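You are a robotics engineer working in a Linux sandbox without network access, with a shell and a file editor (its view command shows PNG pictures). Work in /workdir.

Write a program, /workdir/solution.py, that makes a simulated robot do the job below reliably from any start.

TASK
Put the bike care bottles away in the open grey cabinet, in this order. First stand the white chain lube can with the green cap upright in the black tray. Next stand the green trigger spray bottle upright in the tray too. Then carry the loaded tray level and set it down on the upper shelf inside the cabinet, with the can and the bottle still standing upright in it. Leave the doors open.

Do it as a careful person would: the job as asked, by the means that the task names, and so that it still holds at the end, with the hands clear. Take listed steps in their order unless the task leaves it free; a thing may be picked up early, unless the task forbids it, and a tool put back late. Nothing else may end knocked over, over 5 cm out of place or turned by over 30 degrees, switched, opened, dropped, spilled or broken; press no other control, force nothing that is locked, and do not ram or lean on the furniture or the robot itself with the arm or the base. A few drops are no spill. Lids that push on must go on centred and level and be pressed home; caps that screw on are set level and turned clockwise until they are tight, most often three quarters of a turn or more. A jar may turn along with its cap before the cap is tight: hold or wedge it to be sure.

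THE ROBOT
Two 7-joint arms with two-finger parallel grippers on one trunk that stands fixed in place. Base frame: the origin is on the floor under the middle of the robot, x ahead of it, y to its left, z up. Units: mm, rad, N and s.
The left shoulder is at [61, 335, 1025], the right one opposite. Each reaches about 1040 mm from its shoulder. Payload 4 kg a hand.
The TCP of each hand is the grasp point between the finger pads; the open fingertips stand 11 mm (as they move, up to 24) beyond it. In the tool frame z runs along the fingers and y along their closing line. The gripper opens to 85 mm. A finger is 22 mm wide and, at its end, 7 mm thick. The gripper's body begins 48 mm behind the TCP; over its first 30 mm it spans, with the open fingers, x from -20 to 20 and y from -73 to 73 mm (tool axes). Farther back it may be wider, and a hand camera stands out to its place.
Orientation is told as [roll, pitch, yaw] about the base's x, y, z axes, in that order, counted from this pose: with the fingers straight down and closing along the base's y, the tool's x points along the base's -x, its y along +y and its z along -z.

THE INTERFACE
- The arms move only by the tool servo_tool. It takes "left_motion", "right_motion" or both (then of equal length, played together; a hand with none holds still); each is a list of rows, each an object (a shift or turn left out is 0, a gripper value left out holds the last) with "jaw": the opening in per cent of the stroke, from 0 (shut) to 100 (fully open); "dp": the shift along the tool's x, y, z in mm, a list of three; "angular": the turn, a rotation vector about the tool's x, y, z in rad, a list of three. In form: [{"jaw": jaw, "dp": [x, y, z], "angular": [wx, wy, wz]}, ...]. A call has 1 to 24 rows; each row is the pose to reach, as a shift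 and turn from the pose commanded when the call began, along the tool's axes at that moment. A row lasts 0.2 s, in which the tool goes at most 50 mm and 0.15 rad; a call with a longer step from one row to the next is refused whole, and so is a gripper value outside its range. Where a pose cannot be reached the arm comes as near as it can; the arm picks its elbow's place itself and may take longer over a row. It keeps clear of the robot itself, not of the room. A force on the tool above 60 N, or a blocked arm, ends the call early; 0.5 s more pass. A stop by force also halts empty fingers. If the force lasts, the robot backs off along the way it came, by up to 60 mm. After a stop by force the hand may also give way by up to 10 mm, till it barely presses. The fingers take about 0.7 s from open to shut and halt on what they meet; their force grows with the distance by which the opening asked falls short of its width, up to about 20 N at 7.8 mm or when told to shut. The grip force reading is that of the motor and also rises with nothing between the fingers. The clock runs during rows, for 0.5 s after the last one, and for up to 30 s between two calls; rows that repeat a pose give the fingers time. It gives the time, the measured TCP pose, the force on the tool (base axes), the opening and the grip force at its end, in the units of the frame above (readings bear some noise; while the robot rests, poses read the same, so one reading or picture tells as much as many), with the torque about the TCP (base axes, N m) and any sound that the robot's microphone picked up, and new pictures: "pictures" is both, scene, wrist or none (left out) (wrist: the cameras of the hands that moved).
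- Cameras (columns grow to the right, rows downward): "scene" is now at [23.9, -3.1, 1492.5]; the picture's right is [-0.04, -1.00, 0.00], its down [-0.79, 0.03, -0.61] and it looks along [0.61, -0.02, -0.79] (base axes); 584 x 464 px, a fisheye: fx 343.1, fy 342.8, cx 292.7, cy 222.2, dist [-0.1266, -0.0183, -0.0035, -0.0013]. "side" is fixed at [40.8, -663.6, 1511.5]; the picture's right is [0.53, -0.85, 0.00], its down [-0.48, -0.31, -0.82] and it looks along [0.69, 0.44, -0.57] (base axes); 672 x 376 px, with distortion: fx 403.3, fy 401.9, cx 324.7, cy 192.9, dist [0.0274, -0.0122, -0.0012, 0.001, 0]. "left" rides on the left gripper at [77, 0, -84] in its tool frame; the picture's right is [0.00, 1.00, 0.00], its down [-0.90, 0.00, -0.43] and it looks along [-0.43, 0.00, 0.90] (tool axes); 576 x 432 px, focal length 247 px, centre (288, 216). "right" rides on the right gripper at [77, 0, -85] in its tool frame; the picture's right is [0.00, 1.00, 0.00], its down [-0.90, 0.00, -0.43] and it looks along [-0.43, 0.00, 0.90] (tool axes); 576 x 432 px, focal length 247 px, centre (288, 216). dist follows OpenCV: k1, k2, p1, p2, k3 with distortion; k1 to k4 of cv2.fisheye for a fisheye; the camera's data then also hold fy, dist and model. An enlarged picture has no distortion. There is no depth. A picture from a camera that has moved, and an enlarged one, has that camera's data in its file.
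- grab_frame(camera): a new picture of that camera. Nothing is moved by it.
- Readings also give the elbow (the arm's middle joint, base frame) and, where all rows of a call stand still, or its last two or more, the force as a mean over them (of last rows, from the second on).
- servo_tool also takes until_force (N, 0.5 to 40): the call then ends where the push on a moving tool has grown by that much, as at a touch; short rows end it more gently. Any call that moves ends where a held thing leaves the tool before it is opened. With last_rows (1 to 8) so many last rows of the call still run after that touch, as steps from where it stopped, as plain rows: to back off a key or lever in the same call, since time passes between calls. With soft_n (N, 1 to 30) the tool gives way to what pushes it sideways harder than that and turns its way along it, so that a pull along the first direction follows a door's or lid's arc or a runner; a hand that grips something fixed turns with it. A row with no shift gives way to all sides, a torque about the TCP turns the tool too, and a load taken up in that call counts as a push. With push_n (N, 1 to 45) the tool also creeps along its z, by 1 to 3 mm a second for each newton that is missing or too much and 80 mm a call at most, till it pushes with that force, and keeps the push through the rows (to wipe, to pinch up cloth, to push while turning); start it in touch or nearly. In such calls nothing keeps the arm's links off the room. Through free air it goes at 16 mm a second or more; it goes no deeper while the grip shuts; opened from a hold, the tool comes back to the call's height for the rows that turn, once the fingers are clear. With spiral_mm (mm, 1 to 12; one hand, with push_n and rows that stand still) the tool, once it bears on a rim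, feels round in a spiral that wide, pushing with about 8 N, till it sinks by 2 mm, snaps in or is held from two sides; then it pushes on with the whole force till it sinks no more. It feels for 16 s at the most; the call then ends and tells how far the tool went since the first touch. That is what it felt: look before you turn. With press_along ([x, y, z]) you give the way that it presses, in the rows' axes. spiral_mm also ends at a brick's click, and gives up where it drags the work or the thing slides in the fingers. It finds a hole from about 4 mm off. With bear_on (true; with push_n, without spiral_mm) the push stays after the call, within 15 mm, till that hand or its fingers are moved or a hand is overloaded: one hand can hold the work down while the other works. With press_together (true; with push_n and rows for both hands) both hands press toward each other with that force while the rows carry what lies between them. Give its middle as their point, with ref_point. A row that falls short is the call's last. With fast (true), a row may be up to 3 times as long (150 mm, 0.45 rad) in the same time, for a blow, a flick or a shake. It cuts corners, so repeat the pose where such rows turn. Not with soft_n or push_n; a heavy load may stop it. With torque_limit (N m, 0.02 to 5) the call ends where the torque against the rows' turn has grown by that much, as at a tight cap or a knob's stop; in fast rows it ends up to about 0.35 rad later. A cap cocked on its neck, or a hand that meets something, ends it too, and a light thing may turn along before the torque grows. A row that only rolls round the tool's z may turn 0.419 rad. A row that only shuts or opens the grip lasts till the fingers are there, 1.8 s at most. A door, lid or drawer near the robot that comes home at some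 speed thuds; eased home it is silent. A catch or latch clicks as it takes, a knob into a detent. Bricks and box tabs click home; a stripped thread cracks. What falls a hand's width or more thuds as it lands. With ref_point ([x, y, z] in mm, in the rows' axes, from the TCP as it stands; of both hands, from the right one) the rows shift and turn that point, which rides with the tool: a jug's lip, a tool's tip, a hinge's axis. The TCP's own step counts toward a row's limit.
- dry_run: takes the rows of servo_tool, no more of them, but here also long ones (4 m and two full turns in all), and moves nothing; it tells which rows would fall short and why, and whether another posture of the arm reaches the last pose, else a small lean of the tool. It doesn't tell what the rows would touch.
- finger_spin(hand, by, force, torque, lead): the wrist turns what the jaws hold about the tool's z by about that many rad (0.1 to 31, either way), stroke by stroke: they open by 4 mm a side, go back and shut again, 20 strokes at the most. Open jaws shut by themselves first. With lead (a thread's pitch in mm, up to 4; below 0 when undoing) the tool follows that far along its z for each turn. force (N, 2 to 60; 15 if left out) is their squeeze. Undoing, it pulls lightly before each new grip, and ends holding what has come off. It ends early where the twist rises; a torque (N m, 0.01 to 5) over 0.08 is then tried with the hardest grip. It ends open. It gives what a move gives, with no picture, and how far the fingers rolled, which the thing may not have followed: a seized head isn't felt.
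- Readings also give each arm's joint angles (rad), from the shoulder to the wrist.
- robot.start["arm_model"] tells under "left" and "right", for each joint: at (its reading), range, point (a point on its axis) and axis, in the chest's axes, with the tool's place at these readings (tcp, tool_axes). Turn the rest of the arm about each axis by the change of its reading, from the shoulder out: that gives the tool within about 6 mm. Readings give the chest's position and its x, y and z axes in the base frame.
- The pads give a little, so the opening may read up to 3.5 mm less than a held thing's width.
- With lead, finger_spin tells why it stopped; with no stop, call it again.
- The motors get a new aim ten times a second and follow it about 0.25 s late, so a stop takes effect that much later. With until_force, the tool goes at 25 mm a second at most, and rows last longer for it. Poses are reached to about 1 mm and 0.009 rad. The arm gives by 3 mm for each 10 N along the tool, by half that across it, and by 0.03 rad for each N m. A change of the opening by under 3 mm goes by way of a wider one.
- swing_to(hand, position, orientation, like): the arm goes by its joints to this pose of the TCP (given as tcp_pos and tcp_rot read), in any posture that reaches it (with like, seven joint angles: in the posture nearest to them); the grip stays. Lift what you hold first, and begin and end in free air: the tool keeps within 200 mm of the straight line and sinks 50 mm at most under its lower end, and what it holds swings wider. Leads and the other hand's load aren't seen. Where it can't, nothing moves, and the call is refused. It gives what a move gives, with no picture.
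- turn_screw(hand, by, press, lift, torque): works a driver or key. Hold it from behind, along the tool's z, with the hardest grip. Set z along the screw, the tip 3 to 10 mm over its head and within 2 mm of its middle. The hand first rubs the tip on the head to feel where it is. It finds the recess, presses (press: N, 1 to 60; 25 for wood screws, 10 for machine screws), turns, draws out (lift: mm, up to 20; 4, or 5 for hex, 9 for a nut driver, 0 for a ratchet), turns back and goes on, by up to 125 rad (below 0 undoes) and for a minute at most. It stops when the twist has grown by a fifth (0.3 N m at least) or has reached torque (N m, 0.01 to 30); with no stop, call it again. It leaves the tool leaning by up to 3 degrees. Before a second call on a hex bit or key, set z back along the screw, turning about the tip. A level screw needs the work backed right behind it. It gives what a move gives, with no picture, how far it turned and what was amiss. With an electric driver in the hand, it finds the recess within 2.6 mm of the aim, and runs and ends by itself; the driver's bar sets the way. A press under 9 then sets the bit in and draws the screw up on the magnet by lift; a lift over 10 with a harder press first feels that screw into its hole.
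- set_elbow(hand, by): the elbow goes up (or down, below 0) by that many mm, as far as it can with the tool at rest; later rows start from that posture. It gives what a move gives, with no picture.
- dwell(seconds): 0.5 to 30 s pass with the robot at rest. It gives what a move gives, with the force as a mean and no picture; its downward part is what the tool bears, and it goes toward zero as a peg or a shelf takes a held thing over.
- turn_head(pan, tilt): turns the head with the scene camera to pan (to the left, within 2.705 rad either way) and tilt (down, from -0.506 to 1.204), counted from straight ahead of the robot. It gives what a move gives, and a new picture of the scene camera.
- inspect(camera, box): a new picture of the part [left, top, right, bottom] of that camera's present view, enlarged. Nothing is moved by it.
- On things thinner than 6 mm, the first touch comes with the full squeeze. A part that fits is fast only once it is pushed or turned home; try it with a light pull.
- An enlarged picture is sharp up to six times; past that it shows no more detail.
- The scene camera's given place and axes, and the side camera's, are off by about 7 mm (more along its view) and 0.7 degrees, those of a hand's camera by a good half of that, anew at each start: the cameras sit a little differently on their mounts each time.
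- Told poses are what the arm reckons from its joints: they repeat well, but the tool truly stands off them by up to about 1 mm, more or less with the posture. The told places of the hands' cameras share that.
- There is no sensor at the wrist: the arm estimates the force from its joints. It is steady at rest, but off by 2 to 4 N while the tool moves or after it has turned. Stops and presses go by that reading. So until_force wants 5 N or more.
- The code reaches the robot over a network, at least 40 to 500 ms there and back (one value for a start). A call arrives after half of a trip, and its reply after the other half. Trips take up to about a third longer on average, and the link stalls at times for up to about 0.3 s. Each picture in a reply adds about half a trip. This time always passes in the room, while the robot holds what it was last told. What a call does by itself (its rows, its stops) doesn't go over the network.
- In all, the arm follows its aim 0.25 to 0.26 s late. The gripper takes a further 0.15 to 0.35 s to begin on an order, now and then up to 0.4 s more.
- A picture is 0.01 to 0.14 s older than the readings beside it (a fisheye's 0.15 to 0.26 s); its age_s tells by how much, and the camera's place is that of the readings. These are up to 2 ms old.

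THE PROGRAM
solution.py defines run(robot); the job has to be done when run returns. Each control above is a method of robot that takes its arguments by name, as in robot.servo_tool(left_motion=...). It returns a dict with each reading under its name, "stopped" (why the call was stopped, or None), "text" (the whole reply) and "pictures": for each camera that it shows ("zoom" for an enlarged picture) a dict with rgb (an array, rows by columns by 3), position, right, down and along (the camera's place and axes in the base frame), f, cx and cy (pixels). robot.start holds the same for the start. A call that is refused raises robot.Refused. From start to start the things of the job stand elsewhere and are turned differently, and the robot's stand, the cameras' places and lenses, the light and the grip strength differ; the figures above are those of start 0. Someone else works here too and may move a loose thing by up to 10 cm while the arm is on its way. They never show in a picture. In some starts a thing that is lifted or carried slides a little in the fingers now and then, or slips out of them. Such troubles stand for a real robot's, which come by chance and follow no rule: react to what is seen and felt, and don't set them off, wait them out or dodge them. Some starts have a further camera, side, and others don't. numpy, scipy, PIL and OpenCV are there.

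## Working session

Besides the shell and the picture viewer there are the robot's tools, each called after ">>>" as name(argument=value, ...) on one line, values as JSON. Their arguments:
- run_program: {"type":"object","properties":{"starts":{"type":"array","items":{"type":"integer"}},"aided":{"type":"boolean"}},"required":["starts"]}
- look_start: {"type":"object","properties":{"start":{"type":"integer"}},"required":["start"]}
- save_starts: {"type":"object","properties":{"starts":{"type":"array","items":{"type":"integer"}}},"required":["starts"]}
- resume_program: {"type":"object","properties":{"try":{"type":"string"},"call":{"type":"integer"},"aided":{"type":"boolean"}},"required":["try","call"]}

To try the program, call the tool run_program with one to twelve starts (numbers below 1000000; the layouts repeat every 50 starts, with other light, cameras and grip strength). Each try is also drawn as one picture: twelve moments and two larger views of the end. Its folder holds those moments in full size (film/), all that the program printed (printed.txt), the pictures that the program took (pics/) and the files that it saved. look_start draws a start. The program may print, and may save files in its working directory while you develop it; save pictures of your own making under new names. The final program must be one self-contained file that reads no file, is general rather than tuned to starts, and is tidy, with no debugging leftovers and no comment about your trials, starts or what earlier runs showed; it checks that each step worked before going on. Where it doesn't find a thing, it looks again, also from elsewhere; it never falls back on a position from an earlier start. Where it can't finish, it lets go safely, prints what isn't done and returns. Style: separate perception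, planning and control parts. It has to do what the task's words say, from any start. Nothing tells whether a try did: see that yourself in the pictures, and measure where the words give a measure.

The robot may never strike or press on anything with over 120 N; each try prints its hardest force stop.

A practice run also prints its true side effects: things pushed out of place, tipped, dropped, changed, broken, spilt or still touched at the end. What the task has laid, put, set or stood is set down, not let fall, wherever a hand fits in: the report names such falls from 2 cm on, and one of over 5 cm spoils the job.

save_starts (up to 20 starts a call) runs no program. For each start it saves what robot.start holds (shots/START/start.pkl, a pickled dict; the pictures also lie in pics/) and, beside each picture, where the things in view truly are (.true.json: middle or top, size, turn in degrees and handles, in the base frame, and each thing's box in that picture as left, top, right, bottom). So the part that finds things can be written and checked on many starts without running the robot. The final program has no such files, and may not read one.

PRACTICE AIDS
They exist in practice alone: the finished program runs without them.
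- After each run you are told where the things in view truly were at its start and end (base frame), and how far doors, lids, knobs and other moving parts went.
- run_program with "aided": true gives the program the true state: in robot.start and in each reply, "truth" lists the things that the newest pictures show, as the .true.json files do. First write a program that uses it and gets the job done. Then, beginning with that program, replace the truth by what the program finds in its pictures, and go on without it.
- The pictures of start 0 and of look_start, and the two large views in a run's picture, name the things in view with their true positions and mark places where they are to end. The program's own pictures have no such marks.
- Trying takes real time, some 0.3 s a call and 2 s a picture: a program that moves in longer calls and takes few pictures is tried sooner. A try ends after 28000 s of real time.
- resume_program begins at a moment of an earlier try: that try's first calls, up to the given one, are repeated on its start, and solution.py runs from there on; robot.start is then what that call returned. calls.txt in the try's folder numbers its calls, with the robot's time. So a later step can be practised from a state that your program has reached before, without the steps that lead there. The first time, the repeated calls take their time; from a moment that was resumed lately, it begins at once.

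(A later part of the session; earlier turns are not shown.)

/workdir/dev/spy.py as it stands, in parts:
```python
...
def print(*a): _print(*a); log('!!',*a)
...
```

>>> run_program(starts=[234,235,236,237,238,239,240,241,242,251,256,258])

```text
start 234: the program ran to its end; ended at 406 s after 284 calls; force stops 0; side effects: none; picture: runs/061_start234/film.png
truly, at the start (base frame, mm): chain lube can middle [829.0, 73.0, 981.0], turned -67.0 degrees; gear tray top [852.0, -231.0, 903.0], turned -139.0 degrees; bike cleaner bottle middle [627.0, -358.0, 1012.0], turned -13.0 degrees; gear tray middle [852.0, -231.0, 917.0], turned -139.0 degrees; top garage cabinet shelf top [777.0, -170.0, 482.0], turned -90.0 degrees; bike cleaner bottle trigger middle [597.0, -351.0, 1080.0], turned to -0.0 degrees (shut 0.0, open 20.0); lid middle [790.0, 500.0, 1220.0], turned -90.0 degrees; grease remover jug middle [790.0, 500.0, 1094.0], turned -90.0 degrees; top tool cabinet drawer middle [661.0, 700.0, 872.0], slid to 0.0 (shut 0.0, open 375.0); microfibre cloth middle [760.0, 829.0, 963.0], its own corners [[929.0, 994.0, 963.0], [605.0, 996.0, 964.0], [597.0, 673.0, 963.0], [920.0, 671.0, 965.0]], 100% lying open; second tool cabinet drawer middle [661.0, 700.0, 779.0], slid to 0.0 (shut 0.0, open 375.0)
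truly, at the end (base frame, mm): chain lube can middle [720.0, -168.0, 567.0], turned -66.0 degrees; gear tray top [673.0, -166.0, 485.0], turned -89.0 degrees; bike cleaner bottle middle [629.0, -167.0, 598.0], turned -1.0 degrees; gear tray middle [673.0, -166.0, 499.0], turned -89.0 degrees; top garage cabinet shelf top [777.0, -170.0, 482.0], turned -90.0 degrees; bike cleaner bottle trigger middle [598.0, -166.0, 666.0], turned to -0.0 degrees (shut 0.0, open 20.0); lid middle [720.0, -168.0, 639.0], turned -66.0 degrees; masking tape middle [826.0, -274.0, 494.0], turned -88.0 degrees; funnel middle [836.0, 39.0, 544.0], turned -96.0 degrees; left garage cabinet door middle [369.0, 215.0, 470.0], turned to 105.0 degrees (shut 0.0, open 105.0); right garage cabinet door middle [369.0, -556.0, 470.0], turned to 105.0 degrees (shut 0.0, open 105.0)
truly, parts that move: bike cleaner bottle trigger turns from 0 (shut) to 20 (open) degrees: -0 at the start, -0 to -0 on the way, -0 at the end; top tool cabinet drawer slides from 0 (shut) to 375 (open) mm: 0 at the start, 0 to 0 on the way, 0 at the end; second tool cabinet drawer slides from 0 (shut) to 375 (open) mm: 0 at the start, 0 to 0 on the way, 0 at the end; left garage cabinet door turns from 0 (shut) to 105 (open) degrees: 105 at the start, 105 to 105 on the way, 105 at the end; right garage cabinet door turns from 0 (shut) to 105 (open) degrees: 105 at the start, 105 to 105 on the way, 105 at the end
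Setback: the bottle is slipping out of the fingers.
The loaded tray stands on the upper shelf.

start 235: the program ran to its end; ended at 419 s after 327 calls; force stops 0; side effects: none; picture: runs/061_start235/film.png
truly, at the start (base frame, mm): chain lube can middle [598.0, 168.0, 981.0], turned -66.0 degrees; gear tray top [827.0, -252.0, 903.0], turned -6.0 degrees; bike cleaner bottle middle [635.0, -370.0, 1012.0], turned 163.0 degrees; gear tray middle [827.0, -252.0, 917.0], turned -6.0 degrees; top garage cabinet shelf top [777.0, -170.0, 482.0], turned -90.0 degrees; grease remover jug middle [790.0, 500.0, 1094.0], turned -90.0 degrees; bike cleaner bottle trigger middle [664.0, -378.0, 1080.0], turned to -0.0 degrees (shut 0.0, open 20.0); lid middle [790.0, 500.0, 1220.0], turned -90.0 degrees; top tool cabinet drawer middle [661.0, 700.0, 872.0], slid to 0.0 (shut 0.0, open 375.0); second tool cabinet drawer middle [661.0, 700.0, 779.0], slid to 0.0 (shut 0.0, open 375.0); lid middle [598.0, 168.0, 1053.0], turned -66.0 degrees; microfibre cloth middle [760.0, 829.0, 963.0], its own corners [[929.0, 994.0, 963.0], [605.0, 996.0, 964.0], [597.0, 673.0, 963.0], [920.0, 671.0, 965.0]], 100% lying open
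truly, at the end (base frame, mm): chain lube can middle [721.0, -209.0, 567.0], turned -65.0 degrees; gear tray top [674.0, -210.0, 485.0], turned 91.0 degrees; bike cleaner bottle middle [645.0, -209.0, 598.0], turned 180.0 degrees; gear tray middle [674.0, -210.0, 499.0], turned 91.0 degrees; top garage cabinet shelf top [777.0, -170.0, 482.0], turned -90.0 degrees; bike cleaner bottle trigger middle [676.0, -209.0, 666.0], turned to -0.0 degrees (shut 0.0, open 20.0); lid middle [721.0, -209.0, 639.0], turned -65.0 degrees; funnel middle [767.0, -57.0, 544.0], turned -96.0 degrees; masking tape middle [831.0, -274.0, 494.0], turned -87.0 degrees; right garage cabinet door middle [369.0, -556.0, 470.0], turned to 105.0 degrees (shut 0.0, open 105.0); left garage cabinet door middle [369.0, 215.0, 470.0], turned to 105.0 degrees (shut 0.0, open 105.0)
truly, parts that move: bike cleaner bottle trigger turns from 0 (shut) to 20 (open) degrees: -0 at the start, -0 to -0 on the way, -0 at the end; top tool cabinet drawer slides from 0 (shut) to 375 (open) mm: 0 at the start, 0 to 0 on the way, 0 at the end; second tool cabinet drawer slides from 0 (shut) to 375 (open) mm: 0 at the start, 0 to 0 on the way, 0 at the end; left garage cabinet door turns from 0 (shut) to 105 (open) degrees: 105 at the start, 105 to 105 on the way, 105 at the end; right garage cabinet door turns from 0 (shut) to 105 (open) degrees: 105 at the start, 105 to 105 on the way, 105 at the end
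Setback: the tray is no longer where it was.
Setback: the tray is slipping out of the fingers.
Setback: a swing went astray (None).
The loaded tray stands on the upper shelf.

start 236: the program ran to its end; ended at 307 s after 198 calls; force stops 0; side effects: none; picture: runs/061_start236/film.png
truly, at the start (base frame, mm): chain lube can middle [759.0, 157.0, 981.0], turned -155.0 degrees; gear tray top [642.0, -180.0, 903.0], turned -85.0 degrees; bike cleaner bottle middle [814.0, -384.0, 1012.0], turned 57.0 degrees; gear tray middle [642.0, -180.0, 917.0], turned -85.0 degrees; top garage cabinet shelf top [777.0, -120.0, 482.0], turned -90.0 degrees; lid middle [790.0, 550.0, 1220.0], turned -90.0 degrees; grease remover jug middle [790.0, 550.0, 1094.0], turned -90.0 degrees; top tool cabinet drawer middle [662.0, 750.0, 872.0], slid to 0.0 (shut 0.0, open 375.0)
truly, at the end (base frame, mm): chain lube can middle [723.0, 7.0, 567.0], turned -154.0 degrees; gear tray top [675.0, 7.0, 485.0], turned -90.0 degrees; bike cleaner bottle middle [631.0, 7.0, 598.0], turned -7.0 degrees; gear tray middle [675.0, 7.0, 499.0], turned -90.0 degrees; top garage cabinet shelf top [777.0, -120.0, 482.0], turned -90.0 degrees; bike cleaner bottle trigger middle [600.0, 11.0, 666.0], turned to -0.0 degrees (shut 0.0, open 20.0); lid middle [722.0, 7.0, 639.0], turned -154.0 degrees; left garage cabinet door middle [369.0, 265.0, 470.0], turned to 105.0 degrees (shut 0.0, open 105.0); masking tape middle [826.0, -224.0, 494.0], turned -88.0 degrees; funnel middle [836.0, 32.0, 544.0], turned -96.0 degrees
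truly, parts that move: top tool cabinet drawer slides from 0 (shut) to 375 (open) mm: 0 at the start, 0 to 0 on the way, 0 at the end; bike cleaner bottle trigger turns from 0 (shut) to 20 (open) degrees: -0 at the start, -0 to -0 on the way, -0 at the end; left garage cabinet door turns from 0 (shut) to 105 (open) degrees: 105 at the start, 105 to 105 on the way, 105 at the end
The loaded tray stands on the upper shelf.

start 237: the program ran to its end; ended at 316 s after 286 calls; force stops 0; side effects: none; picture: runs/061_start237/film.png
truly, at the start (base frame, mm): chain lube can middle [778.0, 127.0, 981.0], turned 116.0 degrees; gear tray top [816.0, -71.0, 903.0], turned 97.0 degrees; bike cleaner bottle middle [774.0, -425.0, 1012.0], turned 157.0 degrees; gear tray middle [816.0, -71.0, 917.0], turned 97.0 degrees; top garage cabinet shelf top [777.0, -120.0, 482.0], turned -90.0 degrees
truly, at the end (base frame, mm): chain lube can middle [723.0, -302.0, 567.0], turned 117.0 degrees; bike cleaner bottle middle [655.0, -332.0, 598.0], turned -174.0 degrees; gear tray middle [675.0, -340.0, 499.0], turned 90.0 degrees; top garage cabinet shelf top [777.0, -120.0, 482.0], turned -90.0 degrees; bike cleaner bottle trigger middle [685.0, -328.0, 666.0], turned to -0.0 degrees (shut 0.0, open 20.0); lid middle [723.0, -302.0, 639.0], turned 117.0 degrees; masking tape middle [826.0, -224.0, 494.0], turned -88.0 degrees; funnel middle [765.0, -7.0, 544.0], turned -96.0 degrees; right garage cabinet door middle [369.0, -506.0, 470.0], turned to 105.0 degrees (shut 0.0, open 105.0); grease remover jug middle [790.0, 550.0, 1094.0], turned -90.0 degrees; lid middle [790.0, 550.0, 1220.0], turned -90.0 degrees
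truly, parts that move: bike cleaner bottle trigger turns from 0 (shut) to 20 (open) degrees: -0 at the start, -0 to -0 on the way, -0 at the end; left garage cabinet door turns from 0 (shut) to 105 (open) degrees: 105 at the start, 105 to 105 on the way, 105 at the end; right garage cabinet door turns from 0 (shut) to 105 (open) degrees: 105 at the start, 105 to 105 on the way, 105 at the end
Setback: the can is slipping out of the fingers.
The tray slid in the fingers; gripping it again.
The loaded tray stands on the upper shelf.

start 238: the program ran to its end; ended at 386 s after 238 calls; force stops 0; side effects: none; picture: runs/061_start238/film.png
truly, at the start (base frame, mm): chain lube can middle [820.0, 213.0, 981.0], turned 149.0 degrees; gear tray top [809.0, -73.0, 903.0], turned -42.0 degrees; bike cleaner bottle middle [637.0, -397.0, 1012.0], turned -144.0 degrees; gear tray middle [809.0, -73.0, 917.0], turned -42.0 degrees; top garage cabinet shelf top [777.0, -120.0, 482.0], turned -90.0 degrees; bike cleaner bottle trigger middle [662.0, -379.0, 1080.0], turned to -0.0 degrees (shut 0.0, open 20.0)
truly, at the end (base frame, mm): chain lube can middle [746.0, -92.0, 567.0], turned 140.0 degrees; gear tray top [697.0, -83.0, 485.0], turned -100.0 degrees; bike cleaner bottle middle [668.0, -79.0, 598.0], turned 170.0 degrees; gear tray middle [697.0, -83.0, 499.0], turned -100.0 degrees; top garage cabinet shelf top [777.0, -120.0, 482.0], turned -90.0 degrees; bike cleaner bottle trigger middle [698.0, -85.0, 666.0], turned to -0.0 degrees (shut 0.0, open 20.0); lid middle [746.0, -92.0, 639.0], turned 140.0 degrees; masking tape middle [826.0, -224.0, 494.0], turned -88.0 degrees; left garage cabinet door middle [369.0,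 265.0, 470.0], turned to 105.0 degrees (shut 0.0, open 105.0); funnel middle [871.0, -7.0, 544.0], turned -96.0 degrees; right garage cabinet door middle [369.0, -506.0, 470.0], turned to 105.0 degrees (shut 0.0, open 105.0)
truly, parts that move: bike cleaner bottle trigger turns from 0 (shut) to 20 (open) degrees: -0 at the start, -0 to -0 on the way, -0 at the end; left garage cabinet door turns from 0 (shut) to 105 (open) degrees: 105 at the start, 105 to 105 on the way, 105 at the end; right garage cabinet door turns from 0 (shut) to 105 (open) degrees: 105 at the start, 105 to 105 on the way, 105 at the end
The loaded tray stands on the upper shelf.

start 239: the program ran to its end; ended at 419 s after 239 calls; force stops 0; side effects: none; picture: runs/061_start239/film.png
truly, at the start (base frame, mm): chain lube can middle [848.0, 187.0, 981.0], turned 94.0 degrees; gear tray top [733.0, 24.0, 903.0], turned 7.0 degrees; bike cleaner bottle middle [707.0, -418.0, 1012.0], turned 138.0 degrees; gear tray middle [733.0, 24.0, 917.0], turned 7.0 degrees; top garage cabinet shelf top [777.0, -120.0, 482.0], turned -90.0 degrees
truly, at the end (base frame, mm): chain lube can middle [720.0, 3.0, 567.0], turned 94.0 degrees; gear tray top [672.0, 4.0, 485.0], turned 89.0 degrees; bike cleaner bottle middle [645.0, 4.0, 598.0], turned 178.0 degrees; gear tray middle [672.0, 4.0, 499.0], turned 89.0 degrees; top garage cabinet shelf top [777.0, -120.0, 482.0], turned -90.0 degrees; bike cleaner bottle trigger middle [675.0, 2.0, 666.0], turned to -0.0 degrees (shut 0.0, open 20.0); lid middle [720.0, 3.0, 639.0], turned 94.0 degrees; masking tape middle [826.0, -224.0, 494.0], turned -88.0 degrees; funnel middle [836.0, -59.0, 544.0], turned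 -96.0 degrees; left garage cabinet door middle [369.0, 265.0, 470.0], turned to 105.0 degrees (shut 0.0, open 105.0)
truly, parts that move: bike cleaner bottle trigger turns from 0 (shut) to 20 (open) degrees: -0 at the start, -0 to -0 on the way, -0 at the end; top tool cabinet drawer slides from 0 (shut) to 375 (open) mm: 0 at the start, 0 to 0 on the way, 0 at the end; left garage cabinet door turns from 0 (shut) to 105 (open) degrees: 105 at the start, 105 to 105 on the way, 105 at the end; right garage cabinet door turns from 0 (shut) to 105 (open) degrees: 105 at the start, 105 to 105 on the way, 105 at the end
The loaded tray stands on the upper shelf.

start 240: the program ran to its end; ended at 224 s after 183 calls; force stops 0; side effects: none; picture: runs/061_start240/film.png
truly, at the start (base frame, mm): chain lube can middle [855.0, 192.0, 981.0], turned 99.0 degrees; gear tray top [815.0, -1.0, 903.0], turned 87.0 degrees; bike cleaner bottle middle [792.0, -269.0, 1012.0], turned -14.0 degrees; gear tray middle [815.0, -1.0, 917.0], turned 87.0 degrees; top garage cabinet shelf top [777.0, -120.0, 482.0], turned -90.0 degrees; bike cleaner bottle trigger middle [762.0, -262.0, 1080.0], turned to -0.0 degrees (shut 0.0, open 20.0)
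truly, at the end (base frame, mm): chain lube can middle [735.0, -90.0, 567.0], turned 91.0 degrees; gear tray top [686.0, -84.0, 485.0], turned 81.0 degrees; bike cleaner bottle middle [643.0, -79.0, 598.0], turned -7.0 degrees; gear tray middle [686.0, -84.0, 499.0], turned 81.0 degrees; top garage cabinet shelf top [777.0, -120.0, 482.0], turned -90.0 degrees; bike cleaner bottle trigger middle [613.0, -75.0, 666.0], turned to -0.0 degrees (shut 0.0, open 20.0); lid middle [735.0, -90.0, 639.0], turned 91.0 degrees; masking tape middle [826.0, -224.0, 494.0], turned -88.0 degrees; left garage cabinet door middle [369.0, 265.0, 470.0], turned to 105.0 degrees (shut 0.0, open 105.0); funnel middle [836.0, 91.0, 544.0], turned -96.0 degrees; right garage cabinet door middle [369.0, -506.0, 470.0], turned to 105.0 degrees (shut 0.0, open 105.0)
truly, parts that move: bike cleaner bottle trigger turns from 0 (shut) to 20 (open) degrees: -0 at the start, -0 to -0 on the way, -0 at the end; left garage cabinet door turns from 0 (shut) to 105 (open) degrees: 105 at the start, 105 to 105 on the way, 105 at the end; right garage cabinet door turns from 0 (shut) to 105 (open) degrees: 105 at the start, 105 to 105 on the way, 105 at the end
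The loaded tray stands on the upper shelf.

start 241: the program ran to its end; ended at 284 s after 237 calls; force stops 0; side effects: none; picture: runs/061_start241/film.png
truly, at the start (base frame, mm): chain lube can middle [819.0, 99.0, 981.0], turned 172.0 degrees; gear tray top [763.0, -120.0, 903.0], turned 4.0 degrees; bike cleaner bottle middle [780.0, -427.0, 1012.0], turned -112.0 degrees; gear tray middle [763.0, -120.0, 917.0], turned 4.0 degrees; top garage cabinet shelf top [777.0, -120.0, 482.0], turned -90.0 degrees; grease remover jug middle [790.0, 550.0, 1094.0], turned -90.0 degrees; lid middle [790.0, 550.0, 1220.0], turned -90.0 degrees; top tool cabinet drawer middle [662.0, 750.0, 872.0], slid to 0.0 (shut 0.0, open 375.0); second tool cabinet drawer middle [662.0, 750.0, 779.0], slid to 0.0 (shut 0.0, open 375.0); microfibre cloth middle [760.0, 879.0, 963.0], its own corners [[929.0, 1044.0, 963.0], [605.0, 1046.0, 964.0], [597.0, 723.0, 963.0], [920.0, 721.0, 965.0]], 100% lying open
truly, at the end (base frame, mm): chain lube can middle [735.0, 47.0, 567.0], turned -174.0 degrees; gear tray top [687.0, 36.0, 485.0], turned 102.0 degrees; bike cleaner bottle middle [660.0, 30.0, 598.0], turned -170.0 degrees; gear tray middle [687.0, 36.0, 499.0], turned 102.0 degrees; top garage cabinet shelf top [777.0, -120.0, 482.0], turned -90.0 degrees; bike cleaner bottle trigger middle [690.0, 35.0, 666.0], turned to -0.0 degrees (shut 0.0, open 20.0); lid middle [735.0, 47.0, 639.0], turned -174.0 degrees; left garage cabinet door middle [369.0, 265.0, 470.0], turned to 105.0 degrees (shut 0.0, open 105.0); masking tape middle [826.0, -224.0, 494.0], turned -88.0 degrees; funnel middle [873.0, -7.0, 544.0], turned -96.0 degrees
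truly, parts that move: top tool cabinet drawer slides from 0 (shut) to 375 (open) mm: 0 at the start, 0 to 0 on the way, 0 at the end; second tool cabinet drawer slides from 0 (shut) to 375 (open) mm: 0 at the start, 0 to 0 on the way, 0 at the end; bike cleaner bottle trigger turns from 0 (shut) to 20 (open) degrees: -0 at the start, -0 to -0 on the way, -0 at the end; left garage cabinet door turns from 0 (shut) to 105 (open) degrees: 105 at the start, 105 to 105 on the way, 105 at the end; right garage cabinet door turns from 0 (shut) to 105 (open) degrees: 105 at the start, 105 to 105 on the way, 105 at the end
The loaded tray stands on the upper shelf.

start 242: the program ran to its end; ended at 220 s after 194 calls; force stops 0; side effects: none; picture: runs/061_start242/film.png
truly, at the start (base frame, mm): chain lube can middle [877.0, 107.0, 981.0], turned 112.0 degrees; gear tray top [791.0, -144.0, 903.0], turned 97.0 degrees; bike cleaner bottle middle [848.0, -329.0, 1012.0], turned -159.0 degrees; gear tray middle [791.0, -144.0, 917.0], turned 97.0 degrees; top garage cabinet shelf top [777.0, -120.0, 482.0], turned -90.0 degrees; grease remover jug middle [790.0, 550.0, 1094.0], turned -90.0 degrees; lid middle [790.0, 550.0, 1220.0], turned -90.0 degrees; top tool cabinet drawer middle [662.0, 750.0, 872.0], slid to 0.0 (shut 0.0, open 375.0); second tool cabinet drawer middle [662.0, 750.0, 779.0], slid to 0.0 (shut 0.0, open 375.0); microfibre cloth middle [760.0, 879.0, 963.0], its own corners [[929.0, 1044.0, 963.0], [605.0, 1046.0, 964.0], [597.0, 723.0, 963.0], [920.0, 721.0, 965.0]], 100% lying open
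truly, at the end (base frame, mm): chain lube can middle [723.0, -7.0, 567.0], turned 115.0 degrees; bike cleaner bottle middle [648.0, -9.0, 598.0], turned 180.0 degrees; gear tray middle [676.0, -7.0, 499.0], turned 91.0 degrees; top garage cabinet shelf top [777.0, -120.0, 482.0], turned -90.0 degrees; bike cleaner bottle trigger middle [678.0, -10.0, 666.0], turned to -0.0 degrees (shut 0.0, open 20.0); lid middle [723.0, -7.0, 639.0], turned 115.0 degrees; left garage cabinet door middle [369.0, 265.0, 470.0], turned to 105.0 degrees (shut 0.0, open 105.0); funnel middle [836.0, 22.0, 544.0], turned -96.0 degrees; masking tape middle [826.0, -224.0, 494.0], turned -88.0 degrees
truly, parts that move: top tool cabinet drawer slides from 0 (shut) to 375 (open) mm: 0 at the start, 0 to 0 on the way, 0 at the end; second tool cabinet drawer slides from 0 (shut) to 375 (open) mm: 0 at the start, 0 to 0 on the way, 0 at the end; bike cleaner bottle trigger turns from 0 (shut) to 20 (open) degrees: -0 at the start, -0 to -0 on the way, -0 at the end; left garage cabinet door turns from 0 (shut) to 105 (open) degrees: 105 at the start, 105 to 105 on the way, 105 at the end; right garage cabinet door turns from 0 (shut) to 105 (open) degrees: 105 at the start, 105 to 105 on the way, 105 at the end
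The loaded tray stands on the upper shelf.

start 251: the program ran to its end; ended at 315 s after 258 calls; force stops 0; side effects: none; picture: runs/061_start251/film.png
truly, at the start (base frame, mm): chain lube can middle [658.0, 191.0, 981.0], turned -57.0 degrees; gear tray top [717.0, -33.0, 903.0], turned 32.0 degrees; bike cleaner bottle middle [761.0, -310.0, 1012.0], turned -58.0 degrees; gear tray middle [717.0, -33.0, 917.0], turned 32.0 degrees; top garage cabinet shelf top [777.0, -120.0, 482.0], turned -90.0 degrees
truly, at the end (base frame, mm): chain lube can middle [721.0, 10.0, 567.0], turned -58.0 degrees; gear tray top [674.0, 9.0, 485.0], turned 90.0 degrees; bike cleaner bottle middle [628.0, 10.0, 598.0], turned 2.0 degrees; gear tray middle [674.0, 9.0, 499.0], turned 90.0 degrees; top garage cabinet shelf top [777.0, -120.0, 482.0], turned -90.0 degrees; bike cleaner bottle trigger middle [598.0, 9.0, 666.0], turned to -0.0 degrees (shut 0.0, open 20.0); lid middle [721.0, 10.0, 639.0], turned -58.0 degrees; left garage cabinet door middle [369.0, 265.0, 470.0], turned to 105.0 degrees (shut 0.0, open 105.0); masking tape middle [826.0, -224.0, 494.0], turned -88.0 degrees; funnel middle [836.0, 104.0, 544.0], turned -96.0 degrees; right garage cabinet door middle [369.0, -506.0, 470.0], turned to 105.0 degrees (shut 0.0, open 105.0)
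truly, parts that move: bike cleaner bottle trigger turns from 0 (shut) to 20 (open) degrees: -0 at the start, -0 to -0 on the way, -0 at the end; left garage cabinet door turns from 0 (shut) to 105 (open) degrees: 105 at the start, 105 to 105 on the way, 105 at the end; right garage cabinet door turns from 0 (shut) to 105 (open) degrees: 105 at the start, 105 to 105 on the way, 105 at the end
Setback: the tray is no longer where it was.
The loaded tray stands on the upper shelf.

start 256: the program ran to its end; ended at 371 s after 243 calls; force stops 0; side effects: none; picture: runs/061_start256/film.png
truly, at the start (base frame, mm): chain lube can middle [820.0, 198.0, 981.0], turned 19.0 degrees; gear tray top [632.0, -151.0, 903.0], turned -87.0 degrees; bike cleaner bottle middle [819.0, -198.0, 1012.0], turned 56.0 degrees; gear tray middle [632.0, -151.0, 917.0], turned -87.0 degrees; top garage cabinet shelf top [777.0, -120.0, 482.0], turned -90.0 degrees; bike cleaner bottle trigger middle [802.0, -224.0, 1080.0], turned to -0.0 degrees (shut 0.0, open 20.0)
truly, at the end (base frame, mm): chain lube can middle [744.0, -61.0, 567.0], turned 21.0 degrees; gear tray top [696.0, -53.0, 485.0], turned -99.0 degrees; bike cleaner bottle middle [652.0, -45.0, 598.0], turned -10.0 degrees; gear tray middle [696.0, -53.0, 499.0], turned -99.0 degrees; top garage cabinet shelf top [777.0, -120.0, 482.0], turned -90.0 degrees; bike cleaner bottle trigger middle [622.0, -39.0, 666.0], turned to -0.0 degrees (shut 0.0, open 20.0); lid middle [744.0, -61.0, 639.0], turned 21.0 degrees; masking tape middle [826.0, -224.0, 494.0], turned -88.0 degrees; left garage cabinet door middle [369.0, 265.0, 470.0], turned to 105.0 degrees (shut 0.0, open 105.0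); funnel middle [875.0, -7.0, 544.0], turned -96.0 degrees; right garage cabinet door middle [369.0, -506.0, 470.0], turned to 105.0 degrees (shut 0.0, open 105.0)
truly, parts that move: bike cleaner bottle trigger turns from 0 (shut) to 20 (open) degrees: -0 at the start, -0 to -0 on the way, -0 at the end; left garage cabinet door turns from 0 (shut) to 105 (open) degrees: 105 at the start, 105 to 105 on the way, 105 at the end; right garage cabinet door turns from 0 (shut) to 105 (open) degrees: 105 at the start, 105 to 105 on the way, 105 at the end
The loaded tray stands on the upper shelf.

start 258: the program ran to its end; ended at 301 s after 240 calls; force stops 0; side effects: none; picture: runs/061_start258/film.png
truly, at the start (base frame, mm): chain lube can middle [762.0, 33.0, 981.0], turned -11.0 degrees; gear tray top [672.0, -136.0, 903.0], turned 71.0 degrees; bike cleaner bottle middle [661.0, -409.0, 1012.0], turned 130.0 degrees; gear tray middle [672.0, -136.0, 917.0], turned 71.0 degrees; top garage cabinet shelf top [777.0, -120.0, 482.0], turned -90.0 degrees; grease remover jug middle [790.0, 550.0, 1094.0], turned -90.0 degrees; lid middle [790.0, 550.0, 1220.0], turned -90.0 degrees; top tool cabinet drawer middle [662.0, 750.0, 872.0], slid to 0.0 (shut 0.0, open 375.0); second tool cabinet drawer middle [662.0, 750.0, 779.0], slid to 0.0 (shut 0.0, open 375.0)
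truly, at the end (base frame, mm): chain lube can middle [736.0, -151.0, 567.0], turned 9.0 degrees; gear tray top [688.0, -142.0, 485.0], turned 79.0 degrees; bike cleaner bottle middle [660.0, -136.0, 598.0], turned 166.0 degrees; gear tray middle [688.0, -142.0, 499.0], turned 79.0 degrees; top garage cabinet shelf top [777.0, -120.0, 482.0], turned -90.0 degrees; bike cleaner bottle trigger middle [690.0, -143.0, 666.0], turned to -0.0 degrees (shut 0.0, open 20.0); lid middle [736.0, -151.0, 639.0], turned 9.0 degrees; funnel middle [792.0, -7.0, 544.0], turned -96.0 degrees; masking tape middle [828.0, -224.0, 494.0], turned -87.0 degrees; left garage cabinet door middle [369.0, 265.0, 470.0], turned to 105.0 degrees (shut 0.0, open 105.0); right garage cabinet door middle [369.0, -506.0, 470.0], turned to 105.0 degrees (shut 0.0, open 105.0)
truly, parts that move: top tool cabinet drawer slides from 0 (shut) to 375 (open) mm: 0 at the start, 0 to 0 on the way, 0 at the end; second tool cabinet drawer slides from 0 (shut) to 375 (open) mm: 0 at the start, 0 to 0 on the way, 0 at the end; bike cleaner bottle trigger turns from 0 (shut) to 20 (open) degrees: -0 at the start, -0 to -0 on the way, -0 at the end; left garage cabinet door turns from 0 (shut) to 105 (open) degrees: 105 at the start, 105 to 105 on the way, 105 at the end; right garage cabinet door turns from 0 (shut) to 105 (open) degrees: 105 at the start, 105 to 105 on the way, 105 at the end
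Setback: a swing went astray (None).
The loaded tray stands on the upper shelf.
```

View /workdir/runs/061_start237/film.png

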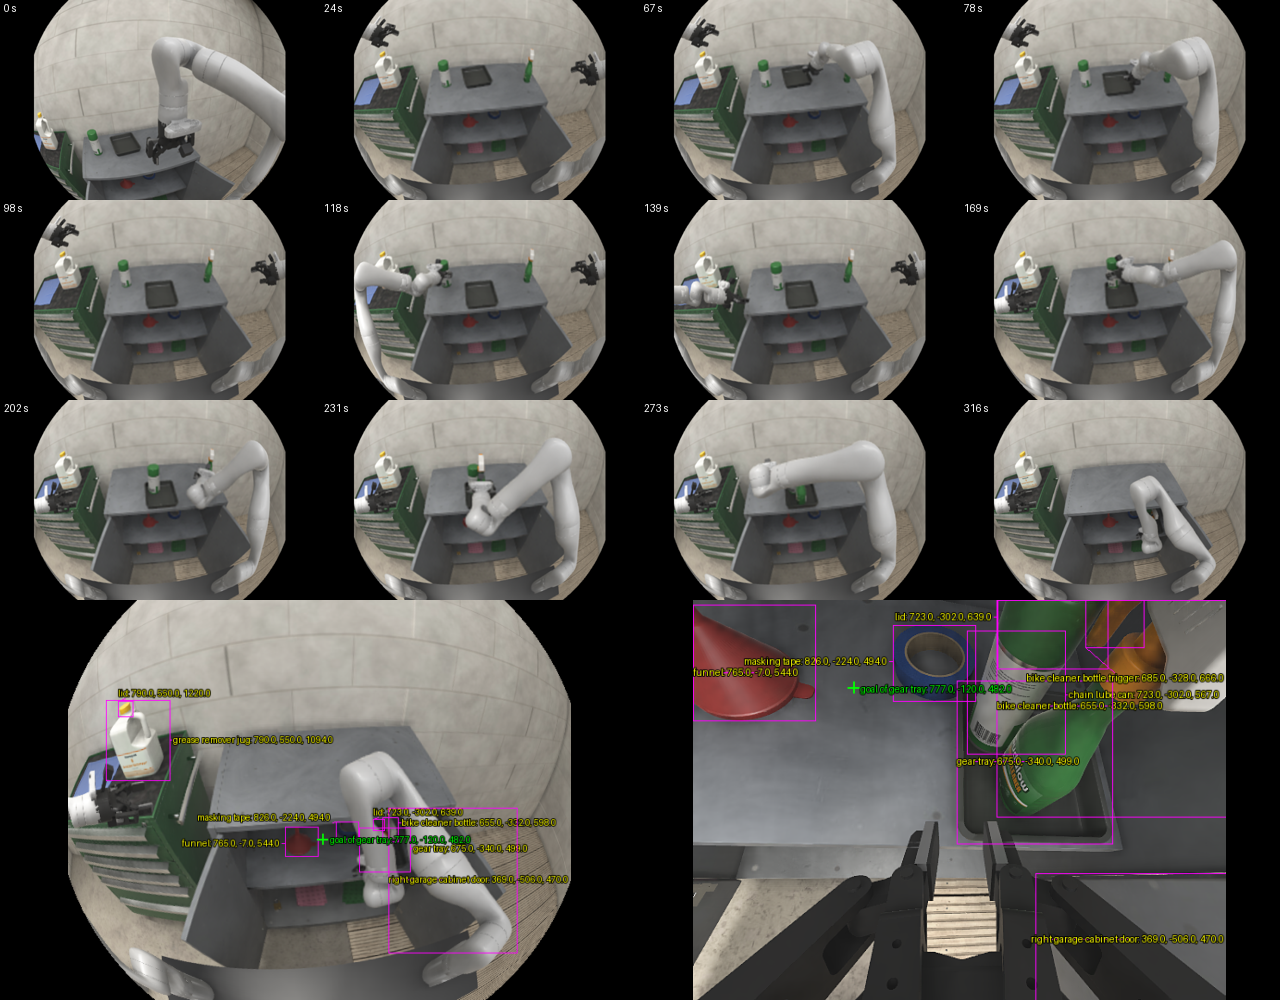

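```bash
cd /workdir
tail -62 runs/061_start237/calls.txt | grep -v -E 'grab_frame' | tr '\n' ';'; cat runs/061_start237/printed.txt
```

```text
226 271.3 s swing_to;227 272.5 s swing_to;228 272.6 s inspect;231 274.4 s swing_to;232 274.4 s inspect;235 276.5 s servo_tool;236 276.5 s inspect;239 278.5 s servo_tool;240 278.6 s inspect;243 280.2 s servo_tool;244 282.3 s servo_tool;245 282.3 s inspect;248 283.1 s inspect;251 285.4 s servo_tool;252 285.4 s inspect;255 287.2 s servo_tool;256 287.2 s inspect;259 289.8 s servo_tool;260 291.2 s servo_tool;261 291.2 s inspect;264 294.8 s servo_tool;265 294.9 s inspect;268 298.5 s servo_tool;269 298.7 s inspect;272 302.8 s servo_tool;273 302.9 s inspect;276 306.6 s servo_tool;277 309.1 s servo_tool;278 311.0 s servo_tool;279 313.1 s servo_tool;280 313.2 s inspect;283 315.6 s servo_tool;284 315.7 s inspect;Setback: the can is slipping out of the fingers.
The tray slid in the fingers; gripping it again.
The loaded tray stands on the upper shelf.
```

```bash
cd /workdir && cat > solution.py <<'EOF'
import numpy as np
def run(robot):
    r=robot.dwell(seconds=0.5)
    r=robot.grab_frame(camera='right')
    t=[x for x in r['truth'] if 'foot_top_z' in x]
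    for x in t:
        if x['name'] in('gear tray','chain lube can','lid'): print(x['name'],x['centre'],x['foot_top_z'])
EOF
```

```text
(no output)
```

>>> resume_program(try="061_start237", call=260, aided=true)

```text
start 237: the program ran to its end; ended at 292 s after 2 calls; force stops 0; side effects: gear tray is still touched; cleaner is still touched; picture: runs/062_start237/film.png
truly, at the start (base frame, mm): chain lube can middle [778.0, 127.0, 981.0], turned 116.0 degrees; gear tray top [816.0, -71.0, 903.0], turned 97.0 degrees; bike cleaner bottle middle [774.0, -425.0, 1012.0], turned 157.0 degrees; gear tray middle [816.0, -71.0, 917.0], turned 97.0 degrees; top garage cabinet shelf top [777.0, -120.0, 482.0], turned -90.0 degrees
truly, at the end (base frame, mm): chain lube can middle [689.0, -53.0, 1006.0], turned 113.0 degrees; gear tray top [638.0, -91.0, 926.0], turned 86.0 degrees; bike cleaner bottle middle [619.0, -76.0, 1039.0], turned -178.0 degrees; gear tray middle [638.0, -91.0, 940.0], turned 86.0 degrees; top garage cabinet shelf top [777.0, -120.0, 482.0], turned -90.0 degrees; lid middle [689.0, -49.0, 1078.0], turned 113.0 degrees; bike cleaner bottle trigger middle [650.0, -72.0, 1107.0], turned to -0.0 degrees (shut 0.0, open 20.0); grease remover jug middle [790.0, 550.0, 1094.0], turned -90.0 degrees; lid middle [790.0, 550.0, 1220.0], turned -90.0 degrees
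truly, parts that move: bike cleaner bottle trigger turns from 0 (shut) to 20 (open) degrees: -0 at the start, -0 to -0 on the way, -0 at the end
chain lube can [689.0, -53.0, 1006.0] [923.0, 1089.0]
gear tray [638.0, -91.0, 940.0] [919.0, 962.0]
lid [689.0, -49.0, 1078.0] [1053.0, 1103.0]
lid [790.0, 550.0, 1220.0] [1209.0, 1231.0]
```

>>> resume_program(try="061_start237", call=272, aided=true)

```text
start 237: the program ran to its end; ended at 304 s after 2 calls; force stops 0; side effects: gear tray is still touched; picture: runs/063_start237/film.png
truly, at the start (base frame, mm): chain lube can middle [778.0, 127.0, 981.0], turned 116.0 degrees; gear tray top [816.0, -71.0, 903.0], turned 97.0 degrees; bike cleaner bottle middle [774.0, -425.0, 1012.0], turned 157.0 degrees; gear tray middle [816.0, -71.0, 917.0], turned 97.0 degrees; top garage cabinet shelf top [777.0, -120.0, 482.0], turned -90.0 degrees
truly, at the end (base frame, mm): chain lube can middle [535.0, -262.0, 612.0], turned 117.0 degrees; gear tray top [486.0, -301.0, 531.0], turned 90.0 degrees; bike cleaner bottle middle [467.0, -290.0, 644.0], turned -174.0 degrees; gear tray middle [486.0, -301.0, 545.0], turned 90.0 degrees; top garage cabinet shelf top [777.0, -120.0, 482.0], turned -90.0 degrees; lid middle [535.0, -260.0, 684.0], turned 117.0 degrees; bike cleaner bottle trigger middle [498.0, -285.0, 712.0], turned to -0.0 degrees (shut 0.0, open 20.0); right garage cabinet door middle [369.0, -506.0, 470.0], turned to 105.0 degrees (shut 0.0, open 105.0); masking tape middle [826.0, -224.0, 494.0], turned -88.0 degrees; funnel middle [765.0, -7.0, 544.0], turned -96.0 degrees; grease remover jug middle [790.0, 550.0, 1094.0], turned -90.0 degrees; lid middle [790.0, 550.0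, 1220.0], turned -90.0 degrees
truly, parts that move: bike cleaner bottle trigger turns from 0 (shut) to 20 (open) degrees: -0 at the start, -0 to -0 on the way, -0 at the end; left garage cabinet door turns from 0 (shut) to 105 (open) degrees: 105 at the start, 105 to 105 on the way, 105 at the end; right garage cabinet door turns from 0 (shut) to 105 (open) degrees: 105 at the start, 105 to 105 on the way, 105 at the end
chain lube can [535.0, -261.0, 612.0] [530.0, 693.0]
gear tray [487.0, -301.0, 545.0] [526.0, 564.0]
lid [535.0, -260.0, 684.0] [660.0, 707.0]
lid [790.0, 550.0, 1220.0] [1209.0, 1231.0]
```

```bash
cd /workdir && cp dev/solution_060.py solution.py && md5sum solution.py
```

```text
14657ac1a5e94e957dfbb59adb52d118  solution.py
```

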